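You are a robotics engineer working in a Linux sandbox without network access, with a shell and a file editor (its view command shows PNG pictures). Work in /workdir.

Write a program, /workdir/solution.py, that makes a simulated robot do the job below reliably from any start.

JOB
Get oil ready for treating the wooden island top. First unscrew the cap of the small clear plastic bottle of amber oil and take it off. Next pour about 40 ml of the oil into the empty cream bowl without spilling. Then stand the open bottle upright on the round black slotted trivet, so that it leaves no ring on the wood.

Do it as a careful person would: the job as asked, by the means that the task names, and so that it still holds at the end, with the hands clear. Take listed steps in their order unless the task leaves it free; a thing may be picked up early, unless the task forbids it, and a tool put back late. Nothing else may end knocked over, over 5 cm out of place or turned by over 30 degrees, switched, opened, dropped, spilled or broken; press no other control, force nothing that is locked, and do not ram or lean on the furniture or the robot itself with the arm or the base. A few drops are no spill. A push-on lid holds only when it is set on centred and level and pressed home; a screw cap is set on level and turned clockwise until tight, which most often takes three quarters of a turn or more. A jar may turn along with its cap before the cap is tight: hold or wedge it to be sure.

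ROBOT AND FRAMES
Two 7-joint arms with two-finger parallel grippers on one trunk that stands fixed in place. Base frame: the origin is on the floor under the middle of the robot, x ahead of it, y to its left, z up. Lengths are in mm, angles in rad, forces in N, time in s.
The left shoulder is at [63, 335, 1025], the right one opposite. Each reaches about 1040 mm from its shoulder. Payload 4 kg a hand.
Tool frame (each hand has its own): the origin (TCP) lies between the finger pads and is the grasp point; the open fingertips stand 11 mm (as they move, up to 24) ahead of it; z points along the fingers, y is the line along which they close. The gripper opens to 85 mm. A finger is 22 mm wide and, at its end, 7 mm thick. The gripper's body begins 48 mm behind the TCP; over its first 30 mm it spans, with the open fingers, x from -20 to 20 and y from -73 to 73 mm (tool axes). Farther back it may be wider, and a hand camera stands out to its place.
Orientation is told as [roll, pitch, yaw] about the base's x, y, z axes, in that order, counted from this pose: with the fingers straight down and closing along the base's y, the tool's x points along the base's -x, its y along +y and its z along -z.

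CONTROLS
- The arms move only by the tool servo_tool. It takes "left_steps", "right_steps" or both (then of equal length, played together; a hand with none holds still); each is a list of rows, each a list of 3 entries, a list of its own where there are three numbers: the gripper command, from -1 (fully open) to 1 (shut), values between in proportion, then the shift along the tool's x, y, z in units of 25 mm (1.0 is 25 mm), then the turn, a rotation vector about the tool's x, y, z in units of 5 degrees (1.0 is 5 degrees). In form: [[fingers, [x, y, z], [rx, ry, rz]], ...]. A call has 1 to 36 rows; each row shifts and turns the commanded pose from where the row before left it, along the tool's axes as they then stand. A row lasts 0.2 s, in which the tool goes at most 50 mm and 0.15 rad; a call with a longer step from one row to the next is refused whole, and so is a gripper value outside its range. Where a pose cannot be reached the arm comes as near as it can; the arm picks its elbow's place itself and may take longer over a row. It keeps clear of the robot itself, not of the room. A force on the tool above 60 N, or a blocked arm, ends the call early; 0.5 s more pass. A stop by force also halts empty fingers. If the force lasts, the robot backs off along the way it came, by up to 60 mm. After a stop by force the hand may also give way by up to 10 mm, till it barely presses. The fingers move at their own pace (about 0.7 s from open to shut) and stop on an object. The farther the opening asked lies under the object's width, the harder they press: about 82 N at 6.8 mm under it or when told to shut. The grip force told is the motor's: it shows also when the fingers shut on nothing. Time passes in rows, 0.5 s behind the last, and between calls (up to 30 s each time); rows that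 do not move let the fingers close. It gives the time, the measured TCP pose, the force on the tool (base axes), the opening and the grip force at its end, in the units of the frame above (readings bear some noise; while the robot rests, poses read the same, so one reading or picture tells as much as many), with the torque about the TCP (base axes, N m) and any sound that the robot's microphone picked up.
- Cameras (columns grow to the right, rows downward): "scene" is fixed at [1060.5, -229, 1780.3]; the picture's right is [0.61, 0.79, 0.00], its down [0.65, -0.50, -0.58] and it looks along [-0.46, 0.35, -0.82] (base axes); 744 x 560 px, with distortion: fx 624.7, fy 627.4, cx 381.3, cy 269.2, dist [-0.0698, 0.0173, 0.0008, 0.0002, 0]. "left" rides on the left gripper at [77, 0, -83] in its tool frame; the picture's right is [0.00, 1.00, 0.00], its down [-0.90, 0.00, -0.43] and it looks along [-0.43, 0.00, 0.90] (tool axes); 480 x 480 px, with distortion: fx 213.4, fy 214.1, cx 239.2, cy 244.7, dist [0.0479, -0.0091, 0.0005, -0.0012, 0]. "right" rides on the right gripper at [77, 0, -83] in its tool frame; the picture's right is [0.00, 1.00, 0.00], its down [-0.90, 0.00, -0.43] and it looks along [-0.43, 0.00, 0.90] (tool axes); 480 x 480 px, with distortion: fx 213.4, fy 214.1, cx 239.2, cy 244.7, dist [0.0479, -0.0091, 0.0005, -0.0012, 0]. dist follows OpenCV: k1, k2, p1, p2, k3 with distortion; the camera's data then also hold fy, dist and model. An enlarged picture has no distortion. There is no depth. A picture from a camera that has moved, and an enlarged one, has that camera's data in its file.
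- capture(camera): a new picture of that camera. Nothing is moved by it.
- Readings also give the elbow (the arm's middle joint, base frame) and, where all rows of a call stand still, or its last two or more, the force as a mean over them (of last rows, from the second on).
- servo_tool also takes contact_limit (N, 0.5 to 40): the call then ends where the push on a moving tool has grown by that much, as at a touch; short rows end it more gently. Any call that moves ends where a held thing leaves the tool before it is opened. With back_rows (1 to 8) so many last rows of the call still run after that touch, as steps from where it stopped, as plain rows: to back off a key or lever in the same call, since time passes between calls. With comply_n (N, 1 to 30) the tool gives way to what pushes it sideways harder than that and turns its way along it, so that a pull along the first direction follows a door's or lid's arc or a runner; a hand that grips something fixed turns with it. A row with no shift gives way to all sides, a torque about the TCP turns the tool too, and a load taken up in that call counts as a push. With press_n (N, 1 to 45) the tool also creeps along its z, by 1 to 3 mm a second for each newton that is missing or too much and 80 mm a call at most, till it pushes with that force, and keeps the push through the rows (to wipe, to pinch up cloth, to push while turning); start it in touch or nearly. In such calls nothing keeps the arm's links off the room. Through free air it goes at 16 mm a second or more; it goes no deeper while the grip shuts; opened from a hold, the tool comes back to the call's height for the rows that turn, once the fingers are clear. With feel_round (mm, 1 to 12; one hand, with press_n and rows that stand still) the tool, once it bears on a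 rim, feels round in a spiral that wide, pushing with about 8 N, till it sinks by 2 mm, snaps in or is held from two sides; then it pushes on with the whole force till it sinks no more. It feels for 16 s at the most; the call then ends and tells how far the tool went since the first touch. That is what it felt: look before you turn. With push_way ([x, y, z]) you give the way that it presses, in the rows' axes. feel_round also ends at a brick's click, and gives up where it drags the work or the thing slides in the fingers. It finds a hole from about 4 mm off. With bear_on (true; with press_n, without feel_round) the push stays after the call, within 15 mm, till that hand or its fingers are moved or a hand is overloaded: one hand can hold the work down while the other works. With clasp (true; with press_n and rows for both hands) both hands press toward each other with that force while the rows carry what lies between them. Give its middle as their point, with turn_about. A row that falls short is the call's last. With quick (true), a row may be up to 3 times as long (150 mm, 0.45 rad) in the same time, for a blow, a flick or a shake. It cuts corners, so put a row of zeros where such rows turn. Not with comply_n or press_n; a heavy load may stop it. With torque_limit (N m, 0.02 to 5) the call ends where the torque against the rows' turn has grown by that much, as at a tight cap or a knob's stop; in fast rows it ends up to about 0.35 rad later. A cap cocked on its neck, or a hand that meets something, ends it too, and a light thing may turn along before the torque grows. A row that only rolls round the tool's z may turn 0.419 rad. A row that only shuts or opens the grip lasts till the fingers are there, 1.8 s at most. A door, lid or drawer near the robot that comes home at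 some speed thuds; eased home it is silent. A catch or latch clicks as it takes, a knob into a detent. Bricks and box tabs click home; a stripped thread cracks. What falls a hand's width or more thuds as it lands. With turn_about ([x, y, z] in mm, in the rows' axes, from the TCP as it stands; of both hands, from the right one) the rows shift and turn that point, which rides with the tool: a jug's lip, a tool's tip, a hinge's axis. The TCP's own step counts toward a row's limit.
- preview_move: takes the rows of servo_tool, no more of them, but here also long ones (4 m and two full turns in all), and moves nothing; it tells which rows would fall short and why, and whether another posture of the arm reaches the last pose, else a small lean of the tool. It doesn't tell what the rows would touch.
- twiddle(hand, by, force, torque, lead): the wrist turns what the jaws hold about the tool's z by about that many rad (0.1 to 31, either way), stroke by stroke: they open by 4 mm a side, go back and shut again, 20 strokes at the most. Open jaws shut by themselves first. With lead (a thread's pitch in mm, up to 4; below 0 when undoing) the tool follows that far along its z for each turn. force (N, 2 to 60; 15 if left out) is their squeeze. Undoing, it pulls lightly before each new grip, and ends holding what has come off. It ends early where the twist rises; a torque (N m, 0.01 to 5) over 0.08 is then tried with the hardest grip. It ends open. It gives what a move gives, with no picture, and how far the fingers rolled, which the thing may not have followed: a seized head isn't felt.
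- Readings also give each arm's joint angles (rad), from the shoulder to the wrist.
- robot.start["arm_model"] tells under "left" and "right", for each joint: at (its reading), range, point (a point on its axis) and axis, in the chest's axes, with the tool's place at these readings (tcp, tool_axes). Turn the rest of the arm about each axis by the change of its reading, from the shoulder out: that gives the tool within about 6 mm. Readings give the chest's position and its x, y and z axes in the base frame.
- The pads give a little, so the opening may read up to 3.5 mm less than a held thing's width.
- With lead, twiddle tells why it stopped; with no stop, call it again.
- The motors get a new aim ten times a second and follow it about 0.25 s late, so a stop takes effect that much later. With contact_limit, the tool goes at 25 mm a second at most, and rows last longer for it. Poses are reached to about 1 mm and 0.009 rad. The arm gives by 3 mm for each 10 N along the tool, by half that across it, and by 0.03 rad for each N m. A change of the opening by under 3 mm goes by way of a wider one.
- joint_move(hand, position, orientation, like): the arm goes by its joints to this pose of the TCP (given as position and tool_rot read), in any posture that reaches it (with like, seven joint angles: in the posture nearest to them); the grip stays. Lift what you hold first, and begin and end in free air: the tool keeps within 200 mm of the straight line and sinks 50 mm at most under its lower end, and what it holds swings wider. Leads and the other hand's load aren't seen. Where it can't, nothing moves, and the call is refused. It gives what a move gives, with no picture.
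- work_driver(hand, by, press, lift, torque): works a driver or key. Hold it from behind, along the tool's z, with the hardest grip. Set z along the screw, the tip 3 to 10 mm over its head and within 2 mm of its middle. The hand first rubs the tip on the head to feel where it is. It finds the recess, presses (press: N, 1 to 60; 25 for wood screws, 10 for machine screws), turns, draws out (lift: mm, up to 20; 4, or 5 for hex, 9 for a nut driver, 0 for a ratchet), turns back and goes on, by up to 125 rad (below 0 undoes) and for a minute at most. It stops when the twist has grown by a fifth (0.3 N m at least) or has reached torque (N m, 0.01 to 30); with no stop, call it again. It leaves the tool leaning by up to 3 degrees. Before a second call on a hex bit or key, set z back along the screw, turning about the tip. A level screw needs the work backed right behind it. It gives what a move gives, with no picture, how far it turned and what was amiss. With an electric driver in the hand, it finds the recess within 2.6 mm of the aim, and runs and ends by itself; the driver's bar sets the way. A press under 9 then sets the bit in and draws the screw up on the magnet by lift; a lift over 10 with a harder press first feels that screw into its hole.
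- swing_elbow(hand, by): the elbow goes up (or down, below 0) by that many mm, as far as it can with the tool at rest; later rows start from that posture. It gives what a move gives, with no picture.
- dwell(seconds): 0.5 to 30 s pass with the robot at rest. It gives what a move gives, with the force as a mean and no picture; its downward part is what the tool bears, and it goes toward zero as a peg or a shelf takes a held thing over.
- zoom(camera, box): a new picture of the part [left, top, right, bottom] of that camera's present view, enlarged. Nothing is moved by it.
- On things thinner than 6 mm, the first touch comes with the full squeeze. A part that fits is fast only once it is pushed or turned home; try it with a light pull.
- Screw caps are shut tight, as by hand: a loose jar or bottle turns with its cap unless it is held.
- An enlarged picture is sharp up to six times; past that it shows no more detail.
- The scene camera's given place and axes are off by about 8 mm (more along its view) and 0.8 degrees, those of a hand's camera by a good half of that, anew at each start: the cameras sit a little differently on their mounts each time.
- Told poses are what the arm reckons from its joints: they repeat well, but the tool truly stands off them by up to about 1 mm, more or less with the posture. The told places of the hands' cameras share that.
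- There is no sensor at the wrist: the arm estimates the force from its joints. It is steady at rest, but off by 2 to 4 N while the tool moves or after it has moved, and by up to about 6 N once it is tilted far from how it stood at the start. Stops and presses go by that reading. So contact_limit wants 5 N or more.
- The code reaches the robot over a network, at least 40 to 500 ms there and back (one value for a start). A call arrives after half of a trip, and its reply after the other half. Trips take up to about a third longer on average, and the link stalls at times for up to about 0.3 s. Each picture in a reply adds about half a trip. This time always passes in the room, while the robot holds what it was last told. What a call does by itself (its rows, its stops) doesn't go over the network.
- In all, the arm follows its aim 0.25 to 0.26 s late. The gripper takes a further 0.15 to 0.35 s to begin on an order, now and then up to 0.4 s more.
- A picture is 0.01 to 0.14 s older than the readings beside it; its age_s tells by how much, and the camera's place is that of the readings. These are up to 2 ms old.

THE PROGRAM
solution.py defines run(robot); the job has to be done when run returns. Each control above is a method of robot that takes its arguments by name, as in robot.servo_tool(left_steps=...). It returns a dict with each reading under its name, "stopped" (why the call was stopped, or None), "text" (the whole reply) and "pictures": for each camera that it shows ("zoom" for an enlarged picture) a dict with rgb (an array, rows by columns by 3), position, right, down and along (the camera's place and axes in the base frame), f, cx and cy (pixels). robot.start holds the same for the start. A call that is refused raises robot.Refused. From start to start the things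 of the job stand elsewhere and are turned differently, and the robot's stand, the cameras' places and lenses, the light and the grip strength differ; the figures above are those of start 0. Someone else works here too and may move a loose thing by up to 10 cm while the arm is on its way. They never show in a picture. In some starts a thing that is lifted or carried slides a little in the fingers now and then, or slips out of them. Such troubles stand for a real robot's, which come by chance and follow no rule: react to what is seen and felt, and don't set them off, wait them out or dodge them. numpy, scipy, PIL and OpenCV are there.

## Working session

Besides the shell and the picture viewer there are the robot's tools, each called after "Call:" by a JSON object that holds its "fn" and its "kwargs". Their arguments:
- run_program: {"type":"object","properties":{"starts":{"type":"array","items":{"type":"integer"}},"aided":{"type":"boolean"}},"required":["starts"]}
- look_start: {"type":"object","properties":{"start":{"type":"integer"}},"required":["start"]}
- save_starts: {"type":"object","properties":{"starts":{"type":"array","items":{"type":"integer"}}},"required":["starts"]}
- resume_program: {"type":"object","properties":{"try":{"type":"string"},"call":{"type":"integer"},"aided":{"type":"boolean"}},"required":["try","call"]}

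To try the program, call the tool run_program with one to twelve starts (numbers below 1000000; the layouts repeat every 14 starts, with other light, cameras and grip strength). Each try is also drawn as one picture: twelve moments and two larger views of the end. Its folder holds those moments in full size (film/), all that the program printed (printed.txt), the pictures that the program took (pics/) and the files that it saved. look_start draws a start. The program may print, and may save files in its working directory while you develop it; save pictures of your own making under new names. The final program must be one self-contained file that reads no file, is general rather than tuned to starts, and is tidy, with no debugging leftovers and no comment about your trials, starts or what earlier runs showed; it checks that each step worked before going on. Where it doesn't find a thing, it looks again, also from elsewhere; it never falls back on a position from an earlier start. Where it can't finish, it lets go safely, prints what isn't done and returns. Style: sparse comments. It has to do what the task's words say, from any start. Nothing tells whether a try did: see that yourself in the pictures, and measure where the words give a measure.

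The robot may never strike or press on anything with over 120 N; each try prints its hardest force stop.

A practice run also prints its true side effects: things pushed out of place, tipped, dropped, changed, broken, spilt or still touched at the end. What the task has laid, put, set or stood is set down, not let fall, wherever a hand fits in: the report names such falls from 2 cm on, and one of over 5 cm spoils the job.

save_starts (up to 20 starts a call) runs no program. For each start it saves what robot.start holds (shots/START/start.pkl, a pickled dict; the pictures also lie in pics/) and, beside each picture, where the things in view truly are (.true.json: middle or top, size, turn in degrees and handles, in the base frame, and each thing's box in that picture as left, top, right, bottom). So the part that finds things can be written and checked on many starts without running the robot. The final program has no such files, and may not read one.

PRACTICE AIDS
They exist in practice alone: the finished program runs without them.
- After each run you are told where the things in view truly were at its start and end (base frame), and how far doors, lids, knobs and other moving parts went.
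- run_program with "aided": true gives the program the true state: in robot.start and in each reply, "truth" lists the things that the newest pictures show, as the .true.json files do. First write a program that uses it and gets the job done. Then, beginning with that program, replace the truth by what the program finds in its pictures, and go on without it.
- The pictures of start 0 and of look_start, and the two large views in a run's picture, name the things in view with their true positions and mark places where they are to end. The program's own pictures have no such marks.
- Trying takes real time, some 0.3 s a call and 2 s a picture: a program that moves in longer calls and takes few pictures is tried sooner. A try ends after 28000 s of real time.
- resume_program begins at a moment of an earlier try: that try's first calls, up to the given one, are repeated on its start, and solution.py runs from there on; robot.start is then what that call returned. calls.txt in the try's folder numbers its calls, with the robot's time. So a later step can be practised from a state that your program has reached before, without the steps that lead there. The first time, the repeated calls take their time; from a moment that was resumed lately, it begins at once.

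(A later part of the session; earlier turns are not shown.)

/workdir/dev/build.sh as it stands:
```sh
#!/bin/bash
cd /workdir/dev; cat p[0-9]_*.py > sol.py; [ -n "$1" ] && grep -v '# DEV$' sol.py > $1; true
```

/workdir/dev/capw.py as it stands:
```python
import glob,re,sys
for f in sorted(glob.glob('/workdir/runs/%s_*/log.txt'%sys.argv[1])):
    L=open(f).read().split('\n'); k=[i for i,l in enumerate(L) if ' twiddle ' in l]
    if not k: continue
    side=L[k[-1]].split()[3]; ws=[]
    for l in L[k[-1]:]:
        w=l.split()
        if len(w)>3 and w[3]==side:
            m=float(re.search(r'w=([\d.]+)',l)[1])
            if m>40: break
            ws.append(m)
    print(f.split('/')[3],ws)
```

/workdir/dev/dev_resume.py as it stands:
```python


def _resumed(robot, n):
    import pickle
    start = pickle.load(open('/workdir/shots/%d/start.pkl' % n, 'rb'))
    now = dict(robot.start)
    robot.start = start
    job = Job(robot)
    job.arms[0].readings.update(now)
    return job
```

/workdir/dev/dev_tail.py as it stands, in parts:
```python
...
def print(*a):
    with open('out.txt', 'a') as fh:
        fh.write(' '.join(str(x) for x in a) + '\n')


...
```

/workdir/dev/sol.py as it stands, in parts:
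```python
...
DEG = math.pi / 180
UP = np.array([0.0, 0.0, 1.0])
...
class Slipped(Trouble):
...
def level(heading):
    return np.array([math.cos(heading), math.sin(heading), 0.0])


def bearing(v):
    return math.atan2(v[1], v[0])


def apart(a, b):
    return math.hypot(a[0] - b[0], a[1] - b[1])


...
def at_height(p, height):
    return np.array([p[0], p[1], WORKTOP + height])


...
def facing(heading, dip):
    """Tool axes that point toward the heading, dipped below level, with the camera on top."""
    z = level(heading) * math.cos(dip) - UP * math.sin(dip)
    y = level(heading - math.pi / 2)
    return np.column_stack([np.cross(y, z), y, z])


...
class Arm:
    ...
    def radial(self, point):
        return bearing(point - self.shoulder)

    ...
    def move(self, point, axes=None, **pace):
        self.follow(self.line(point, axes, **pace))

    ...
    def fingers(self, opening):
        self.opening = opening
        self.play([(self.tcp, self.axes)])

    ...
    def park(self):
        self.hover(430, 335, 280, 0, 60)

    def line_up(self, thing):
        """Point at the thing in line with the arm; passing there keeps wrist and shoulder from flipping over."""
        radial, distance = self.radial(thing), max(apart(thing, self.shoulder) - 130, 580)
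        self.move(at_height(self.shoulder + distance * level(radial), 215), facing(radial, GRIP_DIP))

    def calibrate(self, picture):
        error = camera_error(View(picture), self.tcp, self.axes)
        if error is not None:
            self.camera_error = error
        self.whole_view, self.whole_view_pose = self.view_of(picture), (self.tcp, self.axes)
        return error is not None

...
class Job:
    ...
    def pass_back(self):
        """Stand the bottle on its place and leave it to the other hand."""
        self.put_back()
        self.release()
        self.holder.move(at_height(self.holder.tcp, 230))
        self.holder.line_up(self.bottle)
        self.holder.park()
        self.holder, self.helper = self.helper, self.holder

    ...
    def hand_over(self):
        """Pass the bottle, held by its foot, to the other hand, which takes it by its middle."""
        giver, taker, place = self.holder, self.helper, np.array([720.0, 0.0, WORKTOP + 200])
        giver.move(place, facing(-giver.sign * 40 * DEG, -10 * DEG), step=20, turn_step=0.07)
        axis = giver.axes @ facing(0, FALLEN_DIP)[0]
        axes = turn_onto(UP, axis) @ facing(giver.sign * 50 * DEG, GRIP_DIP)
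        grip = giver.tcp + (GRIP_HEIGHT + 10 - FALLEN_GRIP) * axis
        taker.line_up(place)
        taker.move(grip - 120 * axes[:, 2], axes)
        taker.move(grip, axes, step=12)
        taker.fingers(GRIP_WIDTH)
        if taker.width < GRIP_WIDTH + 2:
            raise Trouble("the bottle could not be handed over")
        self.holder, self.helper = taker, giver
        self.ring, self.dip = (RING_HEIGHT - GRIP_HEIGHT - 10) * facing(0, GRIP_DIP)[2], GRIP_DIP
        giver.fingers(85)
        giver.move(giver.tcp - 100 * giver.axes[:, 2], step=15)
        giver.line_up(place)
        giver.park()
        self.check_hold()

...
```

Call:
{"fn": "run_program", "kwargs": {"starts": [6,2,5,13], "aided": true}}

```text
start 6: the program ran to its end; ended at 168 s after 84 calls; force stops 0; side effects: none; picture: runs/034_start6/film.png
truly, at the start (base frame, mm): block oil bottle middle [660.0, 202.0, 989.0], turned -129.0 degrees; prep bowl middle [853.0, 378.0, 949.0], turned 57.0 degrees; trivet top [674.0, -98.0, 933.0], turned 73.0 degrees; lid middle [660.0, 202.0, 1058.0], turned -129.0 degrees; trivet middle [674.0, -98.0, 924.0], turned 73.0 degrees
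truly, at the end (base frame, mm): block oil bottle middle [665.0, 217.0, 989.0], turned -173.0 degrees; prep bowl middle [853.0, 378.0, 949.0], turned 57.0 degrees; trivet top [674.0, -98.0, 933.0], turned 73.0 degrees; lid middle [665.0, 217.0, 1058.0], turned -173.0 degrees; trivet middle [674.0, -98.0, 924.0], turned 73.0 degrees; gadget drawer middle [806.0, 146.0, 769.0], slid to 0.0 (shut 0.0, open 470.0); wooden spoon middle [639.0, -380.0, 923.0], turned 92.0 degrees; egg middle [973.0, 84.0, 944.0], turned -160.0 degrees; egg bowl middle [969.0, 60.0, 949.0], turned 0.0 degrees; egg middle [973.0, 41.0, 943.0], turned -132.0 degrees
truly, parts that move: gadget drawer slides from 0 (shut) to 470 (open) mm: 0 at the start, 0 to 0 on the way, 0 at the end; kitchen scale tare button slides from 0 (shut) to 2 (open) mm: -0 at the start, -0 to -0 on the way, -0 at the end

start 2: the program ran to its end; ended at 330 s after 161 calls; force stops 0; side effects: none; picture: runs/034_start2/film.png
truly, at the start (base frame, mm): block oil bottle middle [865.0, -81.0, 989.0], turned 175.0 degrees; prep bowl middle [758.0, 234.0, 949.0], turned 123.0 degrees; trivet top [836.0, -236.0, 933.0], turned -16.0 degrees
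truly, at the end (base frame, mm): block oil bottle middle [837.0, -238.0, 1007.0], turned 98.0 degrees; prep bowl middle [758.0, 234.0, 949.0], turned 123.0 degrees; trivet top [836.0, -236.0, 933.0], turned -16.0 degrees; lid middle [683.0, -113.0, 923.0], turned -83.0 degrees; trivet middle [836.0, -236.0, 924.0], turned -16.0 degrees; wooden spoon middle [680.0, -399.0, 923.0], turned 92.0 degrees; turner middle [710.0, -621.0, 1063.0], turned 90.0 degrees; slotted spoon middle [689.0, -638.0, 1061.0], turned 97.0 degrees; wooden spatula middle [734.0, -647.0, 1051.0], turned 78.0 degrees; kitchen scale middle [900.0, -469.0, 924.0], turned 90.0 degrees; utensil crock middle [710.0, -679.0, 988.0], turned 0.0 degrees; egg middle [1014.0, 22.0, 943.0], turned -132.0 degrees; egg bowl middle [1010.0, 41.0, 949.0], turned 0.0 degrees; egg middle [1014.0, 65.0, 944.0], turned -160.0 degrees; kitchen scale tare button middle [986.0, -414.0, 934.0], slid to -0.0 (shut 0.0, open 2.0)
truly, parts that move: gadget drawer slides from 0 (shut) to 470 (open) mm: 0 at the start, 0 to 0 on the way, 0 at the end; kitchen scale tare button slides from 0 (shut) to 2 (open) mm: -0 at the start, -0 to -0 on the way, -0 at the end

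start 5: the program ran to its end; ended at 295 s after 157 calls; force stops 0; side effects: none; picture: runs/034_start5/film.png
truly, at the start (base frame, mm): block oil bottle middle [758.0, -54.0, 989.0], turned 84.0 degrees; prep bowl middle [685.0, 187.0, 949.0], turned 126.0 degrees; trivet top [940.0, -305.0, 933.0], turned -179.0 degrees
truly, at the end (base frame, mm): block oil bottle middle [938.0, -309.0, 1007.0], turned 107.0 degrees; prep bowl middle [685.0, 187.0, 949.0], turned 126.0 degrees; wooden spoon middle [739.0, -430.0, 923.0], turned 92.0 degrees; trivet middle [940.0, -305.0, 924.0], turned -179.0 degrees; kitchen scale middle [959.0, -500.0, 924.0], turned 90.0 degrees; egg middle [1073.0, -9.0, 943.0], turned -132.0 degrees; egg bowl middle [1069.0, 10.0, 949.0], turned 0.0 degrees; egg middle [1073.0, 34.0, 944.0], turned -160.0 degrees; kitchen scale tare button middle [1045.0, -445.0, 934.0], slid to -0.0 (shut 0.0, open 2.0); turner middle [769.0, -652.0, 1063.0], turned 90.0 degrees; wooden spatula middle [793.0, -678.0, 1051.0], turned 78.0 degrees; slotted spoon middle [748.0, -669.0, 1061.0], turned 97.0 degrees; utensil crock middle [769.0, -710.0, 988.0], turned 0.0 degrees
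truly, parts that move: gadget drawer slides from 0 (shut) to 470 (open) mm: 0 at the start, 0 to 0 on the way, 0 at the end; cloth drawer slides from 0 (shut) to 470 (open) mm: 0 at the start, 0 to 0 on the way, 0 at the end; kitchen scale tare button slides from 0 (shut) to 2 (open) mm: -0 at the start, -0 to -0 on the way, -0 at the end

start 13: the program ran to its end; ended at 310 s after 155 calls; force stops 0; side effects: none; picture: runs/034_start13/film.png
truly, at the start (base frame, mm): block oil bottle middle [834.0, 206.0, 989.0], turned -63.0 degrees; prep bowl middle [670.0, 338.0, 949.0], turned -39.0 degrees; trivet top [780.0, -33.0, 933.0], turned 78.0 degrees
truly, at the end (base frame, mm): block oil bottle middle [777.0, -28.0, 1007.0], turned 168.0 degrees; prep bowl middle [670.0, 338.0, 949.0], turned -39.0 degrees; trivet top [780.0, -33.0, 933.0], turned 77.0 degrees; lid middle [634.0, -79.0, 923.0], turned 3.0 degrees; trivet middle [780.0, -33.0, 924.0], turned 77.0 degrees; wooden spoon middle [680.0, -311.0, 923.0], turned 92.0 degrees; gadget drawer middle [806.0, 146.0, 769.0], slid to 0.0 (shut 0.0, open 470.0); egg middle [1014.0, 110.0, 943.0], turned -132.0 degrees; egg bowl middle [1010.0, 129.0, 949.0], turned 0.0 degrees; egg middle [1014.0, 153.0, 944.0], turned -160.0 degrees; kitchen scale middle [900.0, -381.0, 924.0], turned 90.0 degrees
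truly, parts that move: gadget drawer slides from 0 (shut) to 470 (open) mm: 0 at the start, 0 to 0 on the way, 0 at the end; kitchen scale tare button slides from 0 (shut) to 2 (open) mm: -0 at the start, -0 to -0 on the way, -0 at the end
```

```bash
cd /workdir/runs; for s in 6 2 5 13; do echo == $s; grep -E "fallen|Start|Stopp|Done|While|down|lookout" 034_start$s/out.txt | head -20 | cut -c1-170; done; grep -v "^  cap" 034_start6/out.txt | tail -12 | cut -c1-200; sed -n '34,90p' 034_start6/log.txt | grep servo | cut -c1-190
```

```text
== 6
  lookout [656. 204. 915.] -38 -12 [852. 376. 915.]
Starting the step anew: the left hand lost what it held.
  fallen (np.float32(0.65516657), array([644., 236., 915.]), np.float64(5.602506898901797))
  down True [0.8 0.4 0.5]
  lookout [660. 224. 915.] -36 -11 [848. 376. 915.]
Stopped: the right arm fell short of [ 614.  -59. 1201.]. Not done: take the cap off; pour the oil; stand the bottle on the trivet.
While letting go: the right arm fell short of [ 599.  -83. 1251.].
  down True [ 0.  -0.2 -1.5]
== 2
  lookout [868. -84. 915.] -28 -27 [744. 232. 915.]
Starting the step anew: the left hand lost what it held.
  fallen (np.float32(0.7127294), array([848., -56., 915.]), np.float64(5.707226654021458))
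  down True [ 0.6 -0.4  0.7]
  lookout [872. -72. 915.] -27 -27 [744. 232. 915.]
  down True [-0.2  0.1 -1.2]
Done: the cap is off, 37 ml are in the bowl and the bottle stands on the trivet.
== 5
  lookout [756. -52. 915.] 23 22 [688. 192. 915.]
Starting the step anew: the right hand lost what it held.
  fallen (np.float32(0.75766146), array([728., -56., 915.]), np.float64(0.20943951023931956))
  down True [-0.  -0.8 -0.4]
  lookout [756. -48. 915.] 22 22 [692. 192. 915.]
  down True [-0.5 -0.3  2.4]
Done: the cap is off, 39 ml are in the bowl and the bottle stands on the trivet.
== 13
  lookout [828. 204. 915.] 16 -10 [660. 332. 915.]
Starting the step anew: the left hand lost what it held.
  fallen (np.float32(0.64240223), array([804., 204., 915.]), np.float64(0.3141592653589793))
  down True [ 0.6 -1.1 -0.2]
  lookout [824. 208. 915.] 16 -9 [660. 332. 915.]
Starting the step anew: the right hand lost what it held.
The cap is off, but it fell instead of being set down.
  down True [ 0.3 -1.5 -1.5]
Done: the cap is off, 38 ml are in the bowl and the bottle stands on the trivet.
  fallen (np.float32(0.65516657), array([644., 236., 915.]), np.float64(5.602506898901797))
  hold [ 58.3  -0.7 -10.8] 12.2 ['0.78'] 53.2
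  hold [ 58.2  -0.6 -11.6] 12.9 ['0.81'] 52.5
  down True [0.8 0.4 0.5]
  lookout [660. 224. 915.] -36 -11 [848. 376. 915.]
  hold [ 61.9   1.1 -11.4] 12.7 ['0.86'] 53.2
  hold [ 62.    1.  -11.4] 12.7 ['0.84'] 53.2
  hold [ 62.2   1.1 -13.1] 12.8 ['0.86'] 52.5
Stopped: the right arm fell short of [ 614.  -59. 1201.]. Not done: take the cap off; pour the oil; stand the bottle on the trivet.
While letting go: the right arm fell short of [ 599.  -83. 1251.].
  hold [ 61.9   0.9 -13.3] 13.0 ['0.87'] 52.0
  down True [ 0.  -0.2 -1.5]
34 servo_tool t=60.0 left [608.5, 264.7, 996.0] q=[-0.175, 0.393, 0.119, 2.047, 1.566, -0.775, -0.909] F=[0.6, -1.0, -2.2] w=85.2 None | []
35 servo_tool t=66.0 left [664.6, 218.7, 945.2] q=[-0.077, 0.571, 0.063, 1.95, 1.354, -0.681, -0.78] F=[0.5, 1.3, -0.3] w=85.2 None | []
36 servo_tool t=68.2 left [664.4, 218.8, 945.7] q=[-0.077, 0.571, 0.063, 1.95, 1.354, -0.681, -0.78] F=[0.8, 0.1, -1.0] w=53.5 None | []
37 servo_tool t=71.3 left [627.3, 249.3, 1074.9] q=[-0.272, 0.44, 0.063, 2.133, 1.185, -1.114, -0.548] F=[-0.5, -0.6, -4.0] w=53.2 None | []
38 servo_tool t=74.9 left [719.1, -0.2, 1115.5] q=[0.204, 0.764, -0.148, 1.854, 0.422, -1.227, -0.115] F=[-0.4, 0.0, -2.9] w=53.2 None | []
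39 servo_tool t=81.1 right [605.3, -60.1, 1129.2] q=[-0.232, 0.375, -0.866, 2.173, -0.284, -0.705, 0.478] F=[3.4, 0.6, -0.1] w=85.2 None | []
40 servo_tool t=84.2 right [682.8, -121.7, 1167.0] q=[-0.817, 1.145, -1.604, 1.634, 0.227, 0.248, 0.14] F=[4.6, 1.1, -1.0] w=85.2 None | []
41 servo_tool t=87.0 right [744.8, -22.1, 1149.0] q=[-0.513, 1.154, -1.463, 1.421, 0.23, 0.187, 0.127] F=[3.7, 0.3, -1.7] w=85.2 None | []
42 servo_tool t=89.4 right [745.8, -24.3, 1148.1] q=[-0.515, 1.143, -1.452, 1.424, 0.229, 0.183, 0.124] F=[6.6, -3.6, -0.4] w=53.2 None | []
43 servo_tool t=91.0 left [720.0, 0.4, 1116.5] q=[0.202, 0.763, -0.15, 1.854, 0.424, -1.223, -0.12] F=[-1.9, 1.4, -1.1] w=85.2 None | []
44 servo_tool t=93.2 left [643.6, 63.7, 1098.5] q=[0.101, 0.712, -0.133, 2.161, 0.504, -1.47, -0.059] F=[-1.9, 0.6, -0.8] w=85.2 None | []
45 servo_tool t=95.0 left [604.8, 58.8, 1129.3] q=[0.335, 0.25, -0.133, 2.187, 0.005, -0.654, 0.035] F=[-0.1, -0.1, -0.1] w=85.2 None | []
46 servo_tool t=98.8 left [430.8, 335.3, 1194.9] q=[-0.049, -0.234, -0.01, 1.716, -0.026, 1.134, 0.044] F=[0.9, 0.1, 0.8] w=85.2 None | []
48 servo_tool t=103.3 right [664.5, 216.3, 1081.3] q=[0.482, 0.744, -0.408, 1.555, -0.213, -0.499, 0.445] F=[3.3, -0.6, -1.2] w=52.5 None | []
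50 servo_tool t=106.7 right [664.9, 216.4, 1003.3] q=[0.48, 0.874, -0.415, 1.597, -0.133, -0.648, 0.412] F=[2.9, -1.4, -0.5] w=52.5 None | []
51 servo_tool t=109.2 right [665.5, 216.7, 987.4] q=[0.478, 0.909, -0.417, 1.6, -0.106, -0.691, 0.398] F=[4.1, -1.6, -1.0] w=52.5 stopped in row 9 (right hand): the force on the tool changed
52 servo_tool t=111.5 right [665.5, 216.6, 986.7] q=[0.482, 0.908, -0.412, 1.6, -0.112, -0.684, 0.405] F=[4.3, -1.9, -0.5] w=85.2 None | []
53 servo_tool t=113.7 right [600.8, 155.9, 1006.5] q=[0.422, 0.752, -0.44, 1.916, -0.101, -0.838, 0.36] F=[4.5, 0.0, -1.2] w=85.2 None | []
54 servo_tool t=115.5 right [600.9, 156.5, 1144.6] q=[0.428, 0.475, -0.419, 1.784, -0.232, -0.45, 0.386] F=[3.5, 0.3, -1.1] w=85.2 None | []
55 servo_tool t=116.7 right [569.6, 130.8, 1131.0] q=[0.375, 0.435, -0.468, 1.943, -0.178, -0.578, 0.323] F=[1.8, 2.0, -3.0] w=85.2 None | []
56 servo_tool t=123.1 right [428.6, -335.0, 1193.6] q=[1.218, -0.433, 0.705, 1.738, -2.611, -1.274, 2.613] F=[0.7, 0.5, 0.9] w=85.2 None | []
57 servo_tool t=124.8 left [429.7, 335.0, 1194.6] q=[-0.049, -0.237, -0.01, 1.717, -0.026, 1.136, 0.042] F=[1.8, -0.3, -0.1] w=85.2 None | []
58 servo_tool t=127.7 left [630.0, 225.3, 1130.7] q=[0.428, 0.185, 0.298, 2.279, 0.105, -0.681, -0.12] F=[-0.5, 1.4, -2.3] w=85.2 None | []
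59 servo_tool t=129.9 left [560.7, 295.7, 1129.0] q=[-0.229, 0.157, 0.293, 2.175, 1.485, -1.079, -0.874] F=[-0.4, -1.0, -3.1] w=85.2 None | []
62 servo_tool t=133.2 left [570.8, 285.7, 1006.0] q=[-0.323, 0.581, 0.195, 2.351, 1.155, -1.368, -0.248] F=[-0.5, 1.1, -2.6] w=85.2 None | []
64 servo_tool t=135.4 left [628.6, 243.1, 991.1] q=[-0.173, 0.654, 0.145, 2.231, 0.974, -1.281, -0.272] F=[1.1, -1.2, -1.8] w=85.2 None | []
66 servo_tool t=137.3 left [666.2, 215.9, 981.2] q=[-0.103, 0.707, 0.106, 2.133, 0.883, -1.211, -0.286] F=[0.3, -0.3, -1.3] w=85.2 None | []
68 servo_tool t=140.1 left [666.1, 216.4, 981.1] q=[-0.103, 0.705, 0.106, 2.135, 0.883, -1.213, -0.288] F=[1.2, 0.6, -1.7] w=53.2 None | []
70 servo_tool t=141.9 left [665.8, 216.2, 1011.5] q=[-0.106, 0.625, 0.101, 2.126, 0.916, -1.15, -0.356] F=[0.7, 0.8, -2.4] w=53.2 None | []
72 servo_tool t=144.6 left [666.3, 216.7, 1076.6] q=[-0.117, 0.466, 0.084, 2.077, 1.016, -1.019, -0.536] F=[-0.6, 0.7, -4.5] w=53.2 None | []
74 servo_tool t=148.7 left [648.8, -38.7, 1076.5] q=[0.646, 0.599, 0.086, 2.053, -0.058, -1.016, 0.244] F=[1.0, 0.7, -4.3] w=52.5 None | []
76 servo_tool t=153.0 right [599.1, -83.1, 1201.1] q=[3.061, -0.759, 1.576, 0.822, -2.068, -1.789, 2.702] F=[0.6, -1.5, 0.1] w=85.2 None | ['right hand out of reach, approached as far as the
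77 servo_tool t=154.0 right [599.0, -83.3, 1201.2] q=[3.06, -0.757, 1.576, 0.822, -2.068, -1.789, 2.702] F=[0.5, -1.3, 0.3] w=85.2 None | []
78 servo_tool t=155.0 right [599.7, -84.7, 1204.8] q=[3.06, -0.757, 1.571, 0.808, -2.07, -1.794, 2.71] F=[1.2, 0.5, -0.1] w=85.2 None | ['right hand out of reach, approached as far as the ar
79 servo_tool t=158.8 left [666.3, 216.1, 1077.5] q=[-0.11, 0.461, 0.094, 2.068, 1.035, -1.011, -0.555] F=[0.5, -1.0, -3.0] w=52.0 None | []
81 servo_tool t=161.5 left [667.1, 216.0, 999.0] q=[-0.117, 0.646, 0.087, 2.115, 0.925, -1.136, -0.349] F=[-1.5, 0.9, -3.3] w=52.0 None | []
82 servo_tool t=163.9 left [666.2, 216.1, 981.5] q=[-0.12, 0.695, 0.082, 2.128, 0.895, -1.176, -0.291] F=[0.2, -0.1, -0.8] w=52.0 stopped in row 8 (left hand): the force on the tool changed 
83 servo_tool t=165.5 left [666.2, 216.1, 981.6] q=[-0.117, 0.689, 0.084, 2.128, 0.897, -1.168, -0.29] F=[0.8, -1.2, -1.2] w=85.2 None | []
84 servo_tool t=167.5 left [595.2, 267.7, 1002.6] q=[-0.283, 0.585, 0.131, 2.297, 1.084, -1.276, -0.269] F=[1.4, -1.2, -1.3] w=85.2 None | []
```

```bash
cd /workdir/runs; grep -A8 "twiddle" 034_start13/out.txt | cut -c1-170; grep -B3 -A14 twiddle 034_start13/log.txt | sed -E 's/q=\[[^]]*\]//g' | cut -c1-230; cd ../dev; python3 capw.py 034
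```

```text
  twiddle it has come off its thread and is still held 29.1 3
  hold [ 62.8   2.  -12.1] 12.2 ['0.29', '0.90'] 53.2
  hold [ 62.7   2.1 -14. ] 12.6 ['0.79'] 52.8
Starting the step anew: the right hand lost what it held.
  hold [ 62.3   2.3 -13.7] 12.8 ['0.79'] 52.8
The cap is off, but it fell instead of being set down.
  found cream bowl [664. 336. 915.]
   fit_bowl [666.7 340.  913.4] 0.93
  hold [ 62.6   2.  -13.9] 12.9 ['0.78'] 52.8
75 zoom {'camera': 'left', 'box': [110, 56, 394, 340]} [('block oil bottle', [648.0, -40.0, 1086.0], 18), ('lid', [629.0, -50.0, 1152.0], 18)]
76 servo_tool t=134.8 right [614.6, -59.1, 1202.6]  F=[0.6, -2.3, 0.9] w=85.2 None | []
77 servo_tool t=136.2 right [624.6, -52.9, 1166.1]  F=[-0.4, -3.2, -0.9] w=48.4 None | []
78 twiddle t=163.0 right [621.4, -52.7, 1176.8]  F=[1.3, -3.0, -1.3] w=29.1 it has come off its thread and is still held | []
79 servo_tool t=166.2 right [609.6, -59.8, 1219.9]  F=[0.1, -1.5, -1.0] w=29.1 None | []
80 zoom {'camera': 'left', 'box': [108, 58, 393, 343]} [('block oil bottle', [647.0, -40.0, 1087.0], 18), ('lid', [613.0, -57.0, 1204.0], 18)]
81 servo_tool t=170.2 right [609.1, -59.8, 1219.4]  F=[1.6, -0.9, 1.1] w=28.8 None | []
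82 servo_tool t=172.4 right [598.9, -249.6, 1130.0]  F=[1.1, 0.2, 1.5] w=28.8 None | []
83 servo_tool t=178.8 left [583.5, 526.1, 1082.8]  F=[0.5, 1.8, -2.1] w=52.8 None | []
84 zoom {'camera': 'left', 'box': [109, 58, 393, 342]} [('block oil bottle', [583.0, 525.0, 1090.0], 0), ('lid', [605.0, -249.0, 1119.0], 31)]
85 servo_tool t=180.2 right [600.7, -249.6, 1130.2]  F=[1.9, -1.1, 0.4] w=28.8 None | []
86 capture {'camera': 'right'} [('block oil bottle', [584.0, 524.0, 1090.0], 0), ('lid', [607.0, -250.0, 1119.0], 30)]
87 servo_tool t=182.6 right [640.1, -48.1, 1050.9]  F=[0.2, -1.0, 0.8] w=28.8 None | []
88 servo_tool t=185.0 right [639.1, -47.9, 959.4]  F=[-0.5, -1.5, -0.5] w=25.2 stopped in row 5 (right hand): the held thing left the tool; the commanded pose is now the measured one | []
89 servo_tool t=185.8 left [584.9, 526.1, 1082.6]  F=[-0.4, 2.3, -2.4] w=52.8 None | []
90 zoom {'camera': 'left', 'box': [106, 56, 397, 347]} [('block oil bottle', [585.0, 524.0, 1090.0], 0), ('lid', [634.0, -79.0, 923.0], 0)]
91 servo_tool t=189.9 right [429.8, -335.1, 1195.5]  F=[-0.1, -1.4, -0.4] w=85.2 None | []
92 servo_tool t=190.7 left [585.0, 526.0, 1082.1]  F=[0.5, 0.4, -2.0] w=52.8 None | []
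034_start13 [29.1, 29.1, 28.8, 28.8, 28.8, 28.8, 25.2]
034_start2 [29.0, 29.0, 29.0, 29.0, 29.0, 29.0, 29.0, 29.0]
034_start5 [29.3, 29.3, 28.9, 28.9, 28.9, 28.9, 28.9, 28.9]
```

```bash
cd /workdir/runs; for r in 034_start5 034_start2 032_start108 032_start142; do echo == $r; grep -A11 twiddle $r/log.txt | sed -E 's/q=\[[^]]*\]//g; s/F=\[[^]]*\]//g; s/\(.block oil bottle[^)]*\), //; s/\{[^}]*\}//' | cut -c1-130; done; cat ../dev/capw.py
```

```text
== 034_start5
78 twiddle t=145.3 left [623.3, 54.0, 1173.4]   w=29.3 it has come off its thread and is still held | []
79 servo_tool t=148.7 left [611.0, 61.0, 1216.9]   w=29.3 None | []
80 zoom  [('lid', [616.0, 59.0, 1199.0], 17)]
81 servo_tool t=152.4 left [610.8, 60.7, 1216.2]   w=28.9 None | []
82 servo_tool t=158.5 left [599.7, 249.1, 1129.8]   w=28.9 None | []
83 servo_tool t=163.1 right [708.7, -279.3, 1080.2]   w=52.1 None | []
84 zoom  [('lid', [608.0, 249.0, 1116.0], 30)]
85 servo_tool t=164.3 left [600.0, 250.3, 1129.7]   w=28.9 None | []
86 capture  [('lid', [608.0, 250.0, 1115.0], 29)]
87 servo_tool t=166.3 left [693.0, 375.0, 1050.2]   w=28.9 None | []
88 servo_tool t=168.1 left [691.3, 376.9, 960.5]   w=28.9 None | []
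89 servo_tool t=170.4 left [691.6, 376.8, 939.0]   w=28.9 stopped in row 8 (left hand): the force on the tool changed by as much a
== 034_start2
78 twiddle t=167.8 right [619.5, -55.9, 1170.2]   w=29.0 it has come off its thread and is still held | []
79 servo_tool t=171.1 right [607.1, -61.6, 1213.6]   w=29.0 None | []
80 zoom  [('lid', [612.0, -60.0, 1201.0], 18)]
81 servo_tool t=175.6 right [607.0, -61.7, 1213.8]   w=29.0 None | []
82 servo_tool t=177.7 right [599.9, -251.0, 1129.2]   w=29.0 None | []
83 servo_tool t=182.9 left [652.2, 417.3, 1081.6]   w=51.4 None | []
84 zoom  [('lid', [606.0, -250.0, 1117.0], 30)]
85 servo_tool t=184.3 right [599.7, -250.3, 1130.6]   w=29.0 None | []
86 capture  [('lid', [606.0, -251.0, 1118.0], 29)]
87 servo_tool t=186.7 right [685.4, -112.6, 1050.5]   w=29.0 None | []
88 servo_tool t=188.4 right [683.8, -111.3, 960.0]   w=29.0 None | []
89 servo_tool t=190.8 right [683.8, -111.9, 938.8]   w=29.0 stopped in row 8 (right hand): the force on the tool changed by as muc
== 032_start108
25 twiddle t=72.1 right [622.2, -52.4, 1174.4]   w=29.2 it has come off its thread and is still held | []
26 servo_tool t=75.5 right [610.3, -59.0, 1217.2]   w=29.6 None | []
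27 zoom  [('lid', [615.0, -57.0, 1202.0], 18)]
28 servo_tool t=80.2 right [609.7, -59.8, 1217.4]   w=29.6 None | []
29 servo_tool t=82.5 right [599.7, -249.8, 1130.3]   w=29.6 None | []
30 servo_tool t=88.9 left [607.3, 501.9, 1079.7]   w=51.6 None | []
31 zoom  [('lid', [607.0, -250.0, 1116.0], 30)]
32 servo_tool t=90.6 right [599.9, -249.7, 1130.4]   w=29.2 None | []
33 capture  [('lid', [607.0, -250.0, 1116.0], 30)]
34 servo_tool t=93.2 right [720.3, -328.3, 1049.4]   w=29.6 None | []
35 servo_tool t=95.1 right [719.6, -327.8, 960.1]   w=29.6 None | []
36 servo_tool t=97.5 right [719.9, -327.5, 939.1]   w=29.2 stopped in row 8 (right hand): the force on the tool changed by as much
== 032_start142
25 twiddle t=61.5 right [619.2, -55.8, 1173.0]   w=29.5 it has come off its thread and is still held | []
26 servo_tool t=64.6 right [607.4, -62.5, 1216.6]   w=29.5 None | []
27 zoom  [('lid', [613.0, -60.0, 1202.0], 18)]
28 servo_tool t=68.9 right [607.3, -62.2, 1216.1]   w=29.5 None | []
29 servo_tool t=70.9 right [599.5, -250.1, 1129.4]   w=29.5 None | []
30 servo_tool t=76.1 left [664.3, 416.4, 1081.4]   w=52.3 None | []
31 zoom  [('lid', [606.0, -250.0, 1116.0], 29)]
32 servo_tool t=77.3 right [599.6, -250.0, 1129.9]   w=29.5 None | []
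33 capture  [('lid', [606.0, -250.0, 1116.0], 29)]
34 servo_tool t=79.2 right [683.8, -115.6, 1049.9]   w=29.5 None | []
35 servo_tool t=80.8 right [684.4, -116.2, 960.4]   w=29.5 None | []
36 servo_tool t=83.2 right [684.7, -116.5, 938.6]   w=29.5 stopped in row 8 (right hand): the force on the tool changed by as much
import glob,re,sys
for f in sorted(glob.glob('/workdir/runs/%s_*/log.txt'%sys.argv[1])):
    L=open(f).read().split('\n'); k=[i for i,l in enumerate(L) if ' twiddle ' in l]
    if not k: continue
    side=L[k[-1]].split()[3]; ws=[]
    for l in L[k[-1]:]:
        w=l.split()
        if len(w)>3 and w[3]==side:
            m=float(re.search(r'w=([\d.]+)',l)[1])
            if m>40: break
            ws.append(m)
    print(f.split('/')[3],ws)
```

```bash
cd /workdir/dev; for b in 015 016 017 019 020 021; do python3 capw.py $b; done | python3 -c "
import sys,ast,re
for l in sys.stdin:
    n,w=l.split(' ',1); w=ast.literal_eval(w)
    out=open('/workdir/runs/%s/out.txt'%n).read()
    hs=[float(m.split()[0]) for m in re.findall(r'hold \[([^]]*)\]',out)]
    sl=sum(1 for a,b in zip(hs,hs[1:]) if a-b>4)
    d=[(i+1,round(b-a,1)) for i,(a,b) in enumerate(zip(w[1:],w[2:])) if abs(b-a)>0.15]
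    if d or sl: print(n,'bottle slides',sl,'cap',w[:2],d)
    else: print(n[-3:],end=',')
"
```

```text
015_start14 bottle slides 0 cap [29.7, 29.7] [(2, -0.6)]
t15,t16,t17,t18,t19,t20,t21,t22,015_start23 bottle slides 0 cap [29.2, 29.2] [(1, -0.3)]
015_start24 bottle slides 2 cap [29.0, 29.0] []
t26,t28,t29,016_start31 bottle slides 2 cap [28.7, 28.7] []
016_start33 bottle slides 2 cap [29.2, 29.2] []
t35,t36,t37,016_start38 bottle slides 2 cap [29.2, 29.2] []
t40,016_start41 bottle slides 1 cap [29.7, 29.7] [(4, -0.6)]
016_start47 bottle slides 2 cap [29.6, 29.6] []
016_start51 bottle slides 1 cap [28.9, 28.9] []
017_start42 bottle slides 4 cap [29.7, 29.7] [(2, -0.7)]
t43,t44,t45,t46,017_start49 bottle slides 1 cap [29.2, 29.2] []
017_start50 bottle slides 1 cap [29.2, 29.2] [(1, -0.5)]
017_start53 bottle slides 0 cap [29.2, 29.2] [(4, -0.5)]
t54,017_start55 bottle slides 1 cap [29.4, 29.4] []
017_start61 bottle slides 3 cap [29.2, 29.2] []
100,101,102,103,019_start104 bottle slides 0 cap [29.3, 29.3] [(2, -0.4)]
019_start105 bottle slides 0 cap [29.1, 29.1] [(4, -0.3)]
106,107,019_start108 bottle slides 0 cap [29.2, 29.2] [(2, -0.4)]
109,019_start110 bottle slides 3 cap [29.2, 29.2] []
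019_start111 bottle slides 1 cap [29.2, 29.2] []
112,020_start113 bottle slides 1 cap [29.6, 29.6] []
114,115,020_start116 bottle slides 0 cap [29.4, 29.4] [(1, -0.3)]
117,118,119,120,121,020_start130 bottle slides 1 cap [29.6, 29.6] []
144,122,123,124,125,126,127,021_start128 bottle slides 0 cap [29.6, 29.6] [(4, -0.4)]
021_start129 bottle slides 2 cap [29.3, 29.3] [(2, -0.4)]
021_start131 bottle slides 1 cap [29.6, 29.6] []
132,021_start135 bottle slides 1 cap [29.7, 29.7] [(1, -0.7)]
149,
```

```bash
cd /workdir/dev; python3 - <<'E'
s=open('p3_arm.py').read()
s=s.replace('''    def calibrate(self, picture):''','''    def retire(self):
        self.line_up(self.shoulder + [580, 0, 0])
        self.park()

    def calibrate(self, picture):''')
open('p3_arm.py','w').write(s)
s=open('p4_job.py').read()
s=s.replace('''        self.holder.line_up(self.bottle)
        self.holder.park()
''','''        self.holder.retire()
''').replace('''        giver.line_up(place)
        giver.park()
''','''        giver.retire()
''')
open('p4_job.py','w').write(s)
E
./build.sh; python3 kin_fall.py | cut -c1-200 | grep -E "short|3\.[01] [0-9.]*\] q2"; cat > x_cap5.py <<'E'


def run(robot):
    job = _resumed(robot, 13)
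    arm = job.arms[1]
    arm.opening = 29.1 - 3.6
    spot = at_height([640, -48], 0)
    axes, leaning = facing(arm.radial(spot), 90 * DEG), facing(arm.radial(spot), 75 * DEG)
    def lid():
        t = [o for o in robot.capture(camera='right')['truth'] if o['name'] == 'lid']
        return (np.array(t[0]['centre']) - arm.tcp) @ arm.axes if t else None, arm.width, arm.readings['right_grip_force']
    print(lid())
    for k in range(8):
        try:
            arm.move(spot + 45 * UP, axes, step=20)
            print(k, 'down', lid())
            arm.move(spot + 135 * UP, leaning)
            print(k, 'up', lid())
        except Slipped:
            print('slipped', lid()); return
np.set_printoptions(precision=1, suppress=True)
E
cat sol.py dev_resume.py x_cap5.py > ../solution.py
```

```text
9 35 l [1.  0.5 1.7 0.9] q2>-0.1 q4 1.4-2.5 q6 1.5 | r [0.6 0.2 0.1 0.1] q2>-0.5 q4 1.5-2.2 q6 1.5 the left arm fell short of [ 455.   33. 1075.] stand_up_if_fallen pick_up_fallen move
```

Call:
{"fn": "resume_program", "kwargs": {"try": "034_start13", "call": 87, "aided": true}}

```text
start 13: the program ran to its end; ended at 210 s after 33 calls; force stops 0; side effects: block oil is still touched; block oil/cap is still touched; picture: runs/035_start13/film.png
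truly, at the start (base frame, mm): block oil bottle middle [834.0, 206.0, 989.0], turned -63.0 degrees; prep bowl middle [670.0, 338.0, 949.0], turned -39.0 degrees; trivet top [780.0, -33.0, 933.0], turned 78.0 degrees
truly, at the end (base frame, mm): block oil bottle middle [584.0, 524.0, 1090.0], turned -168.0 degrees; prep bowl middle [670.0, 338.0, 949.0], turned -39.0 degrees; trivet top [780.0, -33.0, 933.0], turned 78.0 degrees; lid middle [636.0, -49.0, 1037.0], turned 0.0 degrees; trivet middle [780.0, -33.0, 924.0], turned 78.0 degrees; wooden spoon middle [680.0, -311.0, 923.0], turned 92.0 degrees; gadget drawer middle [806.0, 146.0, 769.0], slid to 0.0 (shut 0.0, open 470.0); egg middle [1014.0, 110.0, 943.0], turned -132.0 degrees; egg bowl middle [1010.0, 129.0, 949.0], turned 0.0 degrees; egg middle [1014.0, 153.0, 944.0], turned -160.0 degrees; kitchen scale middle [900.0, -381.0, 924.0], turned 90.0 degrees
truly, parts that move: gadget drawer slides from 0 (shut) to 470 (open) mm: 0 at the start, 0 to 0 on the way, 0 at the end; kitchen scale tare button slides from 0 (shut) to 2 (open) mm: -0 at the start, -0 to -0 on the way, -0 at the end
(array([-0.4,  0.2, 13.1]), 28.8, 34.4)
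0 down (array([-7.2, -0.3, 15.4]), 28.8, 40.1)
0 up (array([-6.6,  0.1, 15.3]), 28.8, 40.7)
1 down (array([-7.3,  0. , 15.3]), 28.8, 40.4)
1 up (array([-6.7, -0.1, 14.4]), 28.8, 40.6)
2 down (array([-7.6,  0.2, 13.1]), 28.8, 39.9)
2 up (array([-7. , -0.4, 13. ]), 28.8, 40.1)
3 down (array([-7.2, -0.2, 14. ]), 28.8, 40.1)
3 up (array([-7.2,  0.1, 13.4]), 28.8, 40.0)
4 down (array([-7. , -0.2, 13.2]), 28.8, 39.9)
4 up (array([-7. ,  0.3, 13.4]), 28.8, 40.2)
5 down (array([-6.7, -0.4, 13.1]), 28.8, 39.6)
5 up (array([-6.9, -0.3, 12.4]), 28.8, 39.3)
6 down (array([-7.3, -0.2, 14.5]), 28.8, 40.2)
6 up (array([-7.6, -0.5, 11.7]), 28.8, 39.0)
7 down (array([-7. , -0.3, 12.8]), 28.8, 38.7)
7 up (array([-7.8,  0. , 11.8]), 28.8, 38.4)
```

```bash
cd /workdir/dev
cat > x_fall.py <<'E'


_lift = Job.lift
def _dropping_lift(self):
    ok = _lift(self)
    self.drops = getattr(self, 'drops', 0) + ok
    if ok and self.drops <= 2:
        arm = self.holder
        p, a = arm.tcp, arm.axes
        h = bearing(a[:, 2])
        side = (int(abs(p[0])) % 3 - 1) * 14 * DEG
        if self.drops == 1:
            arm.move(p - 82 * UP)
        else:
            arm.move(p - 70 * UP + (20 if apart(p, arm.shoulder) < 800 else -10) * level(h), facing(h + side, 50 * DEG))
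        arm.fingers(85)
        arm.move(p, a)
        raise Slipped(arm)
    return ok
Job.lift = _dropping_lift
E
cat sol.py x_fall.py dev_tail.py > ../solution.py
```

```text
(no output)
```

Call:
{"fn": "run_program", "kwargs": {"starts": [20,14,17,18,21,23,24,25], "aided": true}}

```text
start 20: the program ran to its end; ended at 142 s after 78 calls; force stops 0; side effects: block oil tipped; block oil was dropped, not set down; picture: runs/036_start20/film.png
truly, at the start (base frame, mm): block oil bottle middle [660.0, 202.0, 989.0], turned -129.0 degrees; prep bowl middle [853.0, 378.0, 949.0], turned 57.0 degrees; trivet top [674.0, -98.0, 933.0], turned 73.0 degrees; lid middle [660.0, 202.0, 1058.0], turned -129.0 degrees; trivet middle [674.0, -98.0, 924.0], turned 73.0 degrees
truly, at the end (base frame, mm): block oil bottle middle [670.0, 175.0, 942.0], turned -111.0 degrees; prep bowl middle [853.0, 378.0, 949.0], turned 57.0 degrees; trivet top [674.0, -98.0, 933.0], turned 73.0 degrees; lid middle [735.0, 150.0, 942.0], turned -111.0 degrees; wooden spoon middle [639.0, -380.0, 923.0], turned 92.0 degrees; trivet middle [674.0, -98.0, 924.0], turned 73.0 degrees; turner middle [669.0, -602.0, 1063.0], turned 90.0 degrees; slotted spoon middle [648.0, -619.0, 1061.0], turned 97.0 degrees; wooden spatula middle [693.0, -628.0, 1051.0], turned 78.0 degrees; gadget drawer middle [806.0, 146.0, 769.0], slid to 0.0 (shut 0.0, open 470.0)
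truly, parts that move: gadget drawer slides from 0 (shut) to 470 (open) mm: 0 at the start, 0 to 0 on the way, 0 at the end

start 14: the program ran to its end; ended at 365 s after 191 calls; force stops 0; side effects: none; picture: runs/036_start14/film.png
truly, at the start (base frame, mm): block oil bottle middle [705.0, 40.0, 989.0], turned 25.0 degrees; prep bowl middle [792.0, 242.0, 949.0], turned 68.0 degrees; trivet top [817.0, -116.0, 933.0], turned -90.0 degrees; lid middle [705.0, 40.0, 1058.0], turned 25.0 degrees
truly, at the end (base frame, mm): block oil bottle middle [821.0, -117.0, 1007.0], turned -16.0 degrees; prep bowl middle [792.0, 242.0, 949.0], turned 68.0 degrees; trivet top [817.0, -116.0, 933.0], turned -90.0 degrees; trivet middle [817.0, -116.0, 924.0], turned -90.0 degrees; lid middle [686.0, -375.0, 923.0], turned 125.0 degrees; wooden spoon middle [780.0, -380.0, 923.0], turned 92.0 degrees; turner middle [810.0, -602.0, 1063.0], turned 90.0 degrees; wooden spatula middle [834.0, -628.0, 1051.0], turned 78.0 degrees
truly, parts that move: gadget drawer slides from 0 (shut) to 470 (open) mm: 0 at the start, 0 to 0 on the way, 0 at the end; cloth drawer slides from 0 (shut) to 470 (open) mm: 0 at the start, 0 to 0 on the way, 0 at the end; kitchen scale tare button slides from 0 (shut) to 2 (open) mm: -0 at the start, -0 to -0 on the way, -0 at the end

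start 17: the program ran to its end; ended at 403 s after 193 calls; force stops 0; side effects: none; picture: runs/036_start17/film.png
truly, at the start (base frame, mm): block oil bottle middle [653.0, 59.0, 989.0], turned 127.0 degrees; prep bowl middle [807.0, 292.0, 949.0], turned 112.0 degrees; trivet top [864.0, -102.0, 933.0], turned -43.0 degrees; lid middle [653.0, 59.0, 1058.0], turned 127.0 degrees
truly, at the end (base frame, mm): block oil bottle middle [864.0, -102.0, 1007.0], turned 115.0 degrees; prep bowl middle [807.0, 292.0, 949.0], turned 112.0 degrees; trivet top [864.0, -102.0, 933.0], turned -43.0 degrees; lid middle [635.0, -12.0, 923.0], turned -66.0 degrees; trivet middle [864.0, -102.0, 924.0], turned -43.0 degrees; wooden spoon middle [768.0, -430.0, 923.0], turned 92.0 degrees; gadget drawer middle [806.0, 96.0, 769.0], slid to 0.0 (shut 0.0, open 470.0); egg bowl middle [1098.0, 10.0, 949.0], turned 0.0 degrees; egg middle [1102.0, -9.0, 943.0], turned -132.0 degrees; egg middle [1102.0, 34.0, 944.0], turned -160.0 degrees; turner middle [798.0, -652.0, 1063.0], turned 90.0 degrees; slotted spoon middle [777.0, -669.0, 1061.0], turned 97.0 degrees; kitchen scale middle [988.0, -500.0, 924.0], turned 90.0 degrees
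truly, parts that move: gadget drawer slides from 0 (shut) to 470 (open) mm: 0 at the start, 0 to 0 on the way, 0 at the end; cloth drawer slides from 0 (shut) to 470 (open) mm: 0 at the start, 0 to 0 on the way, 0 at the end; kitchen scale tare button slides from 0 (shut) to 2 (open) mm: -0 at the start, -0 to -0 on the way, -0 at the end

start 18: the program ran to its end; ended at 364 s after 189 calls; force stops 0; side effects: none; picture: runs/036_start18/film.png
truly, at the start (base frame, mm): block oil bottle middle [752.0, -106.0, 989.0], turned 88.0 degrees; prep bowl middle [930.0, 343.0, 949.0], turned 67.0 degrees; trivet top [945.0, -219.0, 933.0], turned 169.0 degrees; lid middle [752.0, -106.0, 1058.0], turned 88.0 degrees
truly, at the end (base frame, mm): block oil bottle middle [925.0, -206.0, 1007.0], turned 58.0 degrees; prep bowl middle [930.0, 343.0, 949.0], turned 67.0 degrees; trivet top [945.0, -219.0, 933.0], turned 169.0 degrees; lid middle [691.0, -136.0, 923.0], turned -132.0 degrees; wooden spoon middle [774.0, -430.0, 923.0], turned 92.0 degrees; trivet middle [945.0, -219.0, 924.0], turned 169.0 degrees; turner middle [804.0, -652.0, 1063.0], turned 90.0 degrees; slotted spoon middle [783.0, -669.0, 1061.0], turned 97.0 degrees; wooden spatula middle [828.0, -678.0, 1051.0], turned 78.0 degrees; kitchen scale middle [994.0, -500.0, 924.0], turned 90.0 degrees; egg middle [1108.0, -9.0, 943.0], turned -132.0 degrees; egg bowl middle [1104.0, 10.0, 949.0], turned 0.0 degrees; egg middle [1108.0, 34.0, 944.0], turned -160.0 degrees; utensil crock middle [804.0, -710.0, 988.0], turned 0.0 degrees; kitchen scale tare button middle [1080.0, -445.0, 934.0], slid to -0.0 (shut 0.0, open 2.0); cloth drawer middle [810.0, -532.0, 770.0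], slid to 0.0 (shut 0.0, open 470.0)
truly, parts that move: gadget drawer slides from 0 (shut) to 470 (open) mm: 0 at the start, 0 to 0 on the way, 0 at the end; cloth drawer slides from 0 (shut) to 470 (open) mm: 0 at the start, 0 to 0 on the way, 0 at the end; kitchen scale tare button slides from 0 (shut) to 2 (open) mm: -0 at the start, -0 to -0 on the way, -0 at the end

start 21: the program ran to its end; ended at 106 s after 75 calls; force stops 0; side effects: block oil tipped; picture: runs/036_start21/film.png
truly, at the start (base frame, mm): block oil bottle middle [792.0, 56.0, 989.0], turned 90.0 degrees; prep bowl middle [768.0, 413.0, 949.0], turned -23.0 degrees; trivet top [771.0, -254.0, 933.0], turned -25.0 degrees
truly, at the end (base frame, mm): block oil bottle middle [829.0, 47.0, 981.0], turned 91.0 degrees; prep bowl middle [768.0, 413.0, 949.0], turned -23.0 degrees; trivet top [771.0, -254.0, 933.0], turned -25.0 degrees; lid middle [881.0, 41.0, 1027.0], turned 91.0 degrees; wooden spoon middle [605.0, -430.0, 923.0], turned 92.0 degrees; egg middle [939.0, 34.0, 944.0], turned -160.0 degrees; egg bowl middle [935.0, 10.0, 949.0], turned 0.0 degrees; egg middle [939.0, -9.0, 943.0], turned -132.0 degrees; gadget drawer middle [806.0, 96.0, 769.0], slid to 0.0 (shut 0.0, open 470.0); turner middle [635.0, -652.0, 1063.0], turned 90.0 degrees; slotted spoon middle [614.0, -669.0, 1061.0], turned 97.0 degrees; trivet middle [771.0, -254.0, 924.0], turned -25.0 degrees; wooden spatula middle [659.0, -678.0, 1051.0], turned 78.0 degrees
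truly, parts that move: gadget drawer slides from 0 (shut) to 470 (open) mm: 0 at the start, 0 to 0 on the way, 0 at the end; kitchen scale tare button slides from 0 (shut) to 2 (open) mm: -0 at the start, -0 to -0 on the way, -0 at the end

start 23: the program ran to its end; ended at 49 s after 35 calls; force stops 0; side effects: none; picture: runs/036_start23/film.png
truly, at the start (base frame, mm): block oil bottle middle [500.0, -2.0, 989.0], turned -169.0 degrees; prep bowl middle [746.0, 212.0, 949.0], turned 35.0 degrees; trivet top [661.0, -223.0, 933.0], turned -67.0 degrees; lid middle [500.0, -2.0, 1058.0], turned -169.0 degrees; wooden spoon middle [481.0, -430.0, 923.0], turned 92.0 degrees; trivet middle [661.0, -223.0, 924.0], turned -67.0 degrees
truly, at the end (base frame, mm): block oil bottle middle [499.0, -3.0, 989.0], turned -170.0 degrees; prep bowl middle [746.0, 212.0, 949.0], turned 35.0 degrees; trivet top [661.0, -223.0, 933.0], turned -67.0 degrees; lid middle [499.0, -3.0, 1058.0], turned -170.0 degrees; wooden spoon middle [481.0, -430.0, 923.0], turned 92.0 degrees; trivet middle [661.0, -223.0, 924.0], turned -67.0 degrees; egg bowl middle [811.0, 10.0, 949.0], turned 0.0 degrees; egg middle [815.0, -9.0, 943.0], turned -132.0 degrees; egg middle [815.0, 34.0, 944.0], turned -160.0 degrees; turner middle [511.0, -652.0, 1063.0], turned 90.0 degrees; slotted spoon middle [490.0, -669.0, 1061.0], turned 97.0 degrees; wooden spatula middle [535.0, -678.0, 1051.0], turned 78.0 degrees; kitchen scale middle [701.0, -500.0, 924.0], turned 90.0 degrees; utensil crock middle [511.0, -710.0, 988.0], turned 0.0 degrees
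truly, parts that move: gadget drawer slides from 0 (shut) to 470 (open) mm: 0 at the start, 0 to 0 on the way, 0 at the end

start 24: the program ran to its end; ended at 432 s after 218 calls; force stops 0; side effects: none; picture: runs/036_start24/film.png
truly, at the start (base frame, mm): block oil bottle middle [682.0, 154.0, 989.0], turned -47.0 degrees; prep bowl middle [692.0, 314.0, 949.0], turned -48.0 degrees; trivet top [740.0, -76.0, 933.0], turned 80.0 degrees; lid middle [682.0, 154.0, 1058.0], turned -47.0 degrees
truly, at the end (base frame, mm): block oil bottle middle [740.0, -75.0, 1007.0], turned -137.0 degrees; prep bowl middle [692.0, 314.0, 949.0], turned -48.0 degrees; trivet top [740.0, -76.0, 933.0], turned 80.0 degrees; trivet middle [740.0, -76.0, 924.0], turned 80.0 degrees; wooden spoon middle [680.0, -367.0, 923.0], turned 92.0 degrees; lid middle [719.0, -328.0, 923.0], turned 20.0 degrees; turner middle [710.0, -589.0, 1063.0], turned 90.0 degrees; slotted spoon middle [689.0, -606.0, 1061.0], turned 97.0 degrees; wooden spatula middle [734.0, -615.0, 1051.0], turned 78.0 degrees; gadget drawer middle [806.0, 96.0, 769.0], slid to 0.0 (shut 0.0, open 470.0)
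truly, parts that move: gadget drawer slides from 0 (shut) to 470 (open) mm: 0 at the start, 0 to 0 on the way, 0 at the end; kitchen scale tare button slides from 0 (shut) to 2 (open) mm: -0 at the start, -0 to -0 on the way, -0 at the end; cloth drawer slides from 0 (shut) to 470 (open) mm: 0 at the start, 0 to 0 on the way, 0 at the end

start 25: the program ran to its end; ended at 363 s after 189 calls; force stops 0; side effects: none; picture: runs/036_start25/film.png
truly, at the start (base frame, mm): block oil bottle middle [634.0, -63.0, 989.0], turned 89.0 degrees; prep bowl middle [916.0, 249.0, 949.0], turned 163.0 degrees; trivet top [789.0, -28.0, 933.0], turned 83.0 degrees; lid middle [634.0, -63.0, 1058.0], turned 89.0 degrees
truly, at the end (base frame, mm): block oil bottle middle [788.0, -23.0, 1007.0], turned 109.0 degrees; prep bowl middle [916.0, 249.0, 949.0], turned 163.0 degrees; trivet top [789.0, -28.0, 933.0], turned 83.0 degrees; trivet middle [789.0, -28.0, 924.0], turned 83.0 degrees; lid middle [708.0, -197.0, 923.0], turned -91.0 degrees; wooden spoon middle [745.0, -430.0, 923.0], turned 92.0 degrees; gadget drawer middle [806.0, 96.0, 769.0], slid to 0.0 (shut 0.0, open 470.0)
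truly, parts that move: gadget drawer slides from 0 (shut) to 470 (open) mm: 0 at the start, 0 to 0 on the way, 0 at the end; cloth drawer slides from 0 (shut) to 470 (open) mm: 0 at the start, 0 to 0 on the way, 0 at the end; kitchen scale tare button slides from 0 (shut) to 2 (open) mm: -0 at the start, -0 to -0 on the way, -0 at the end
```

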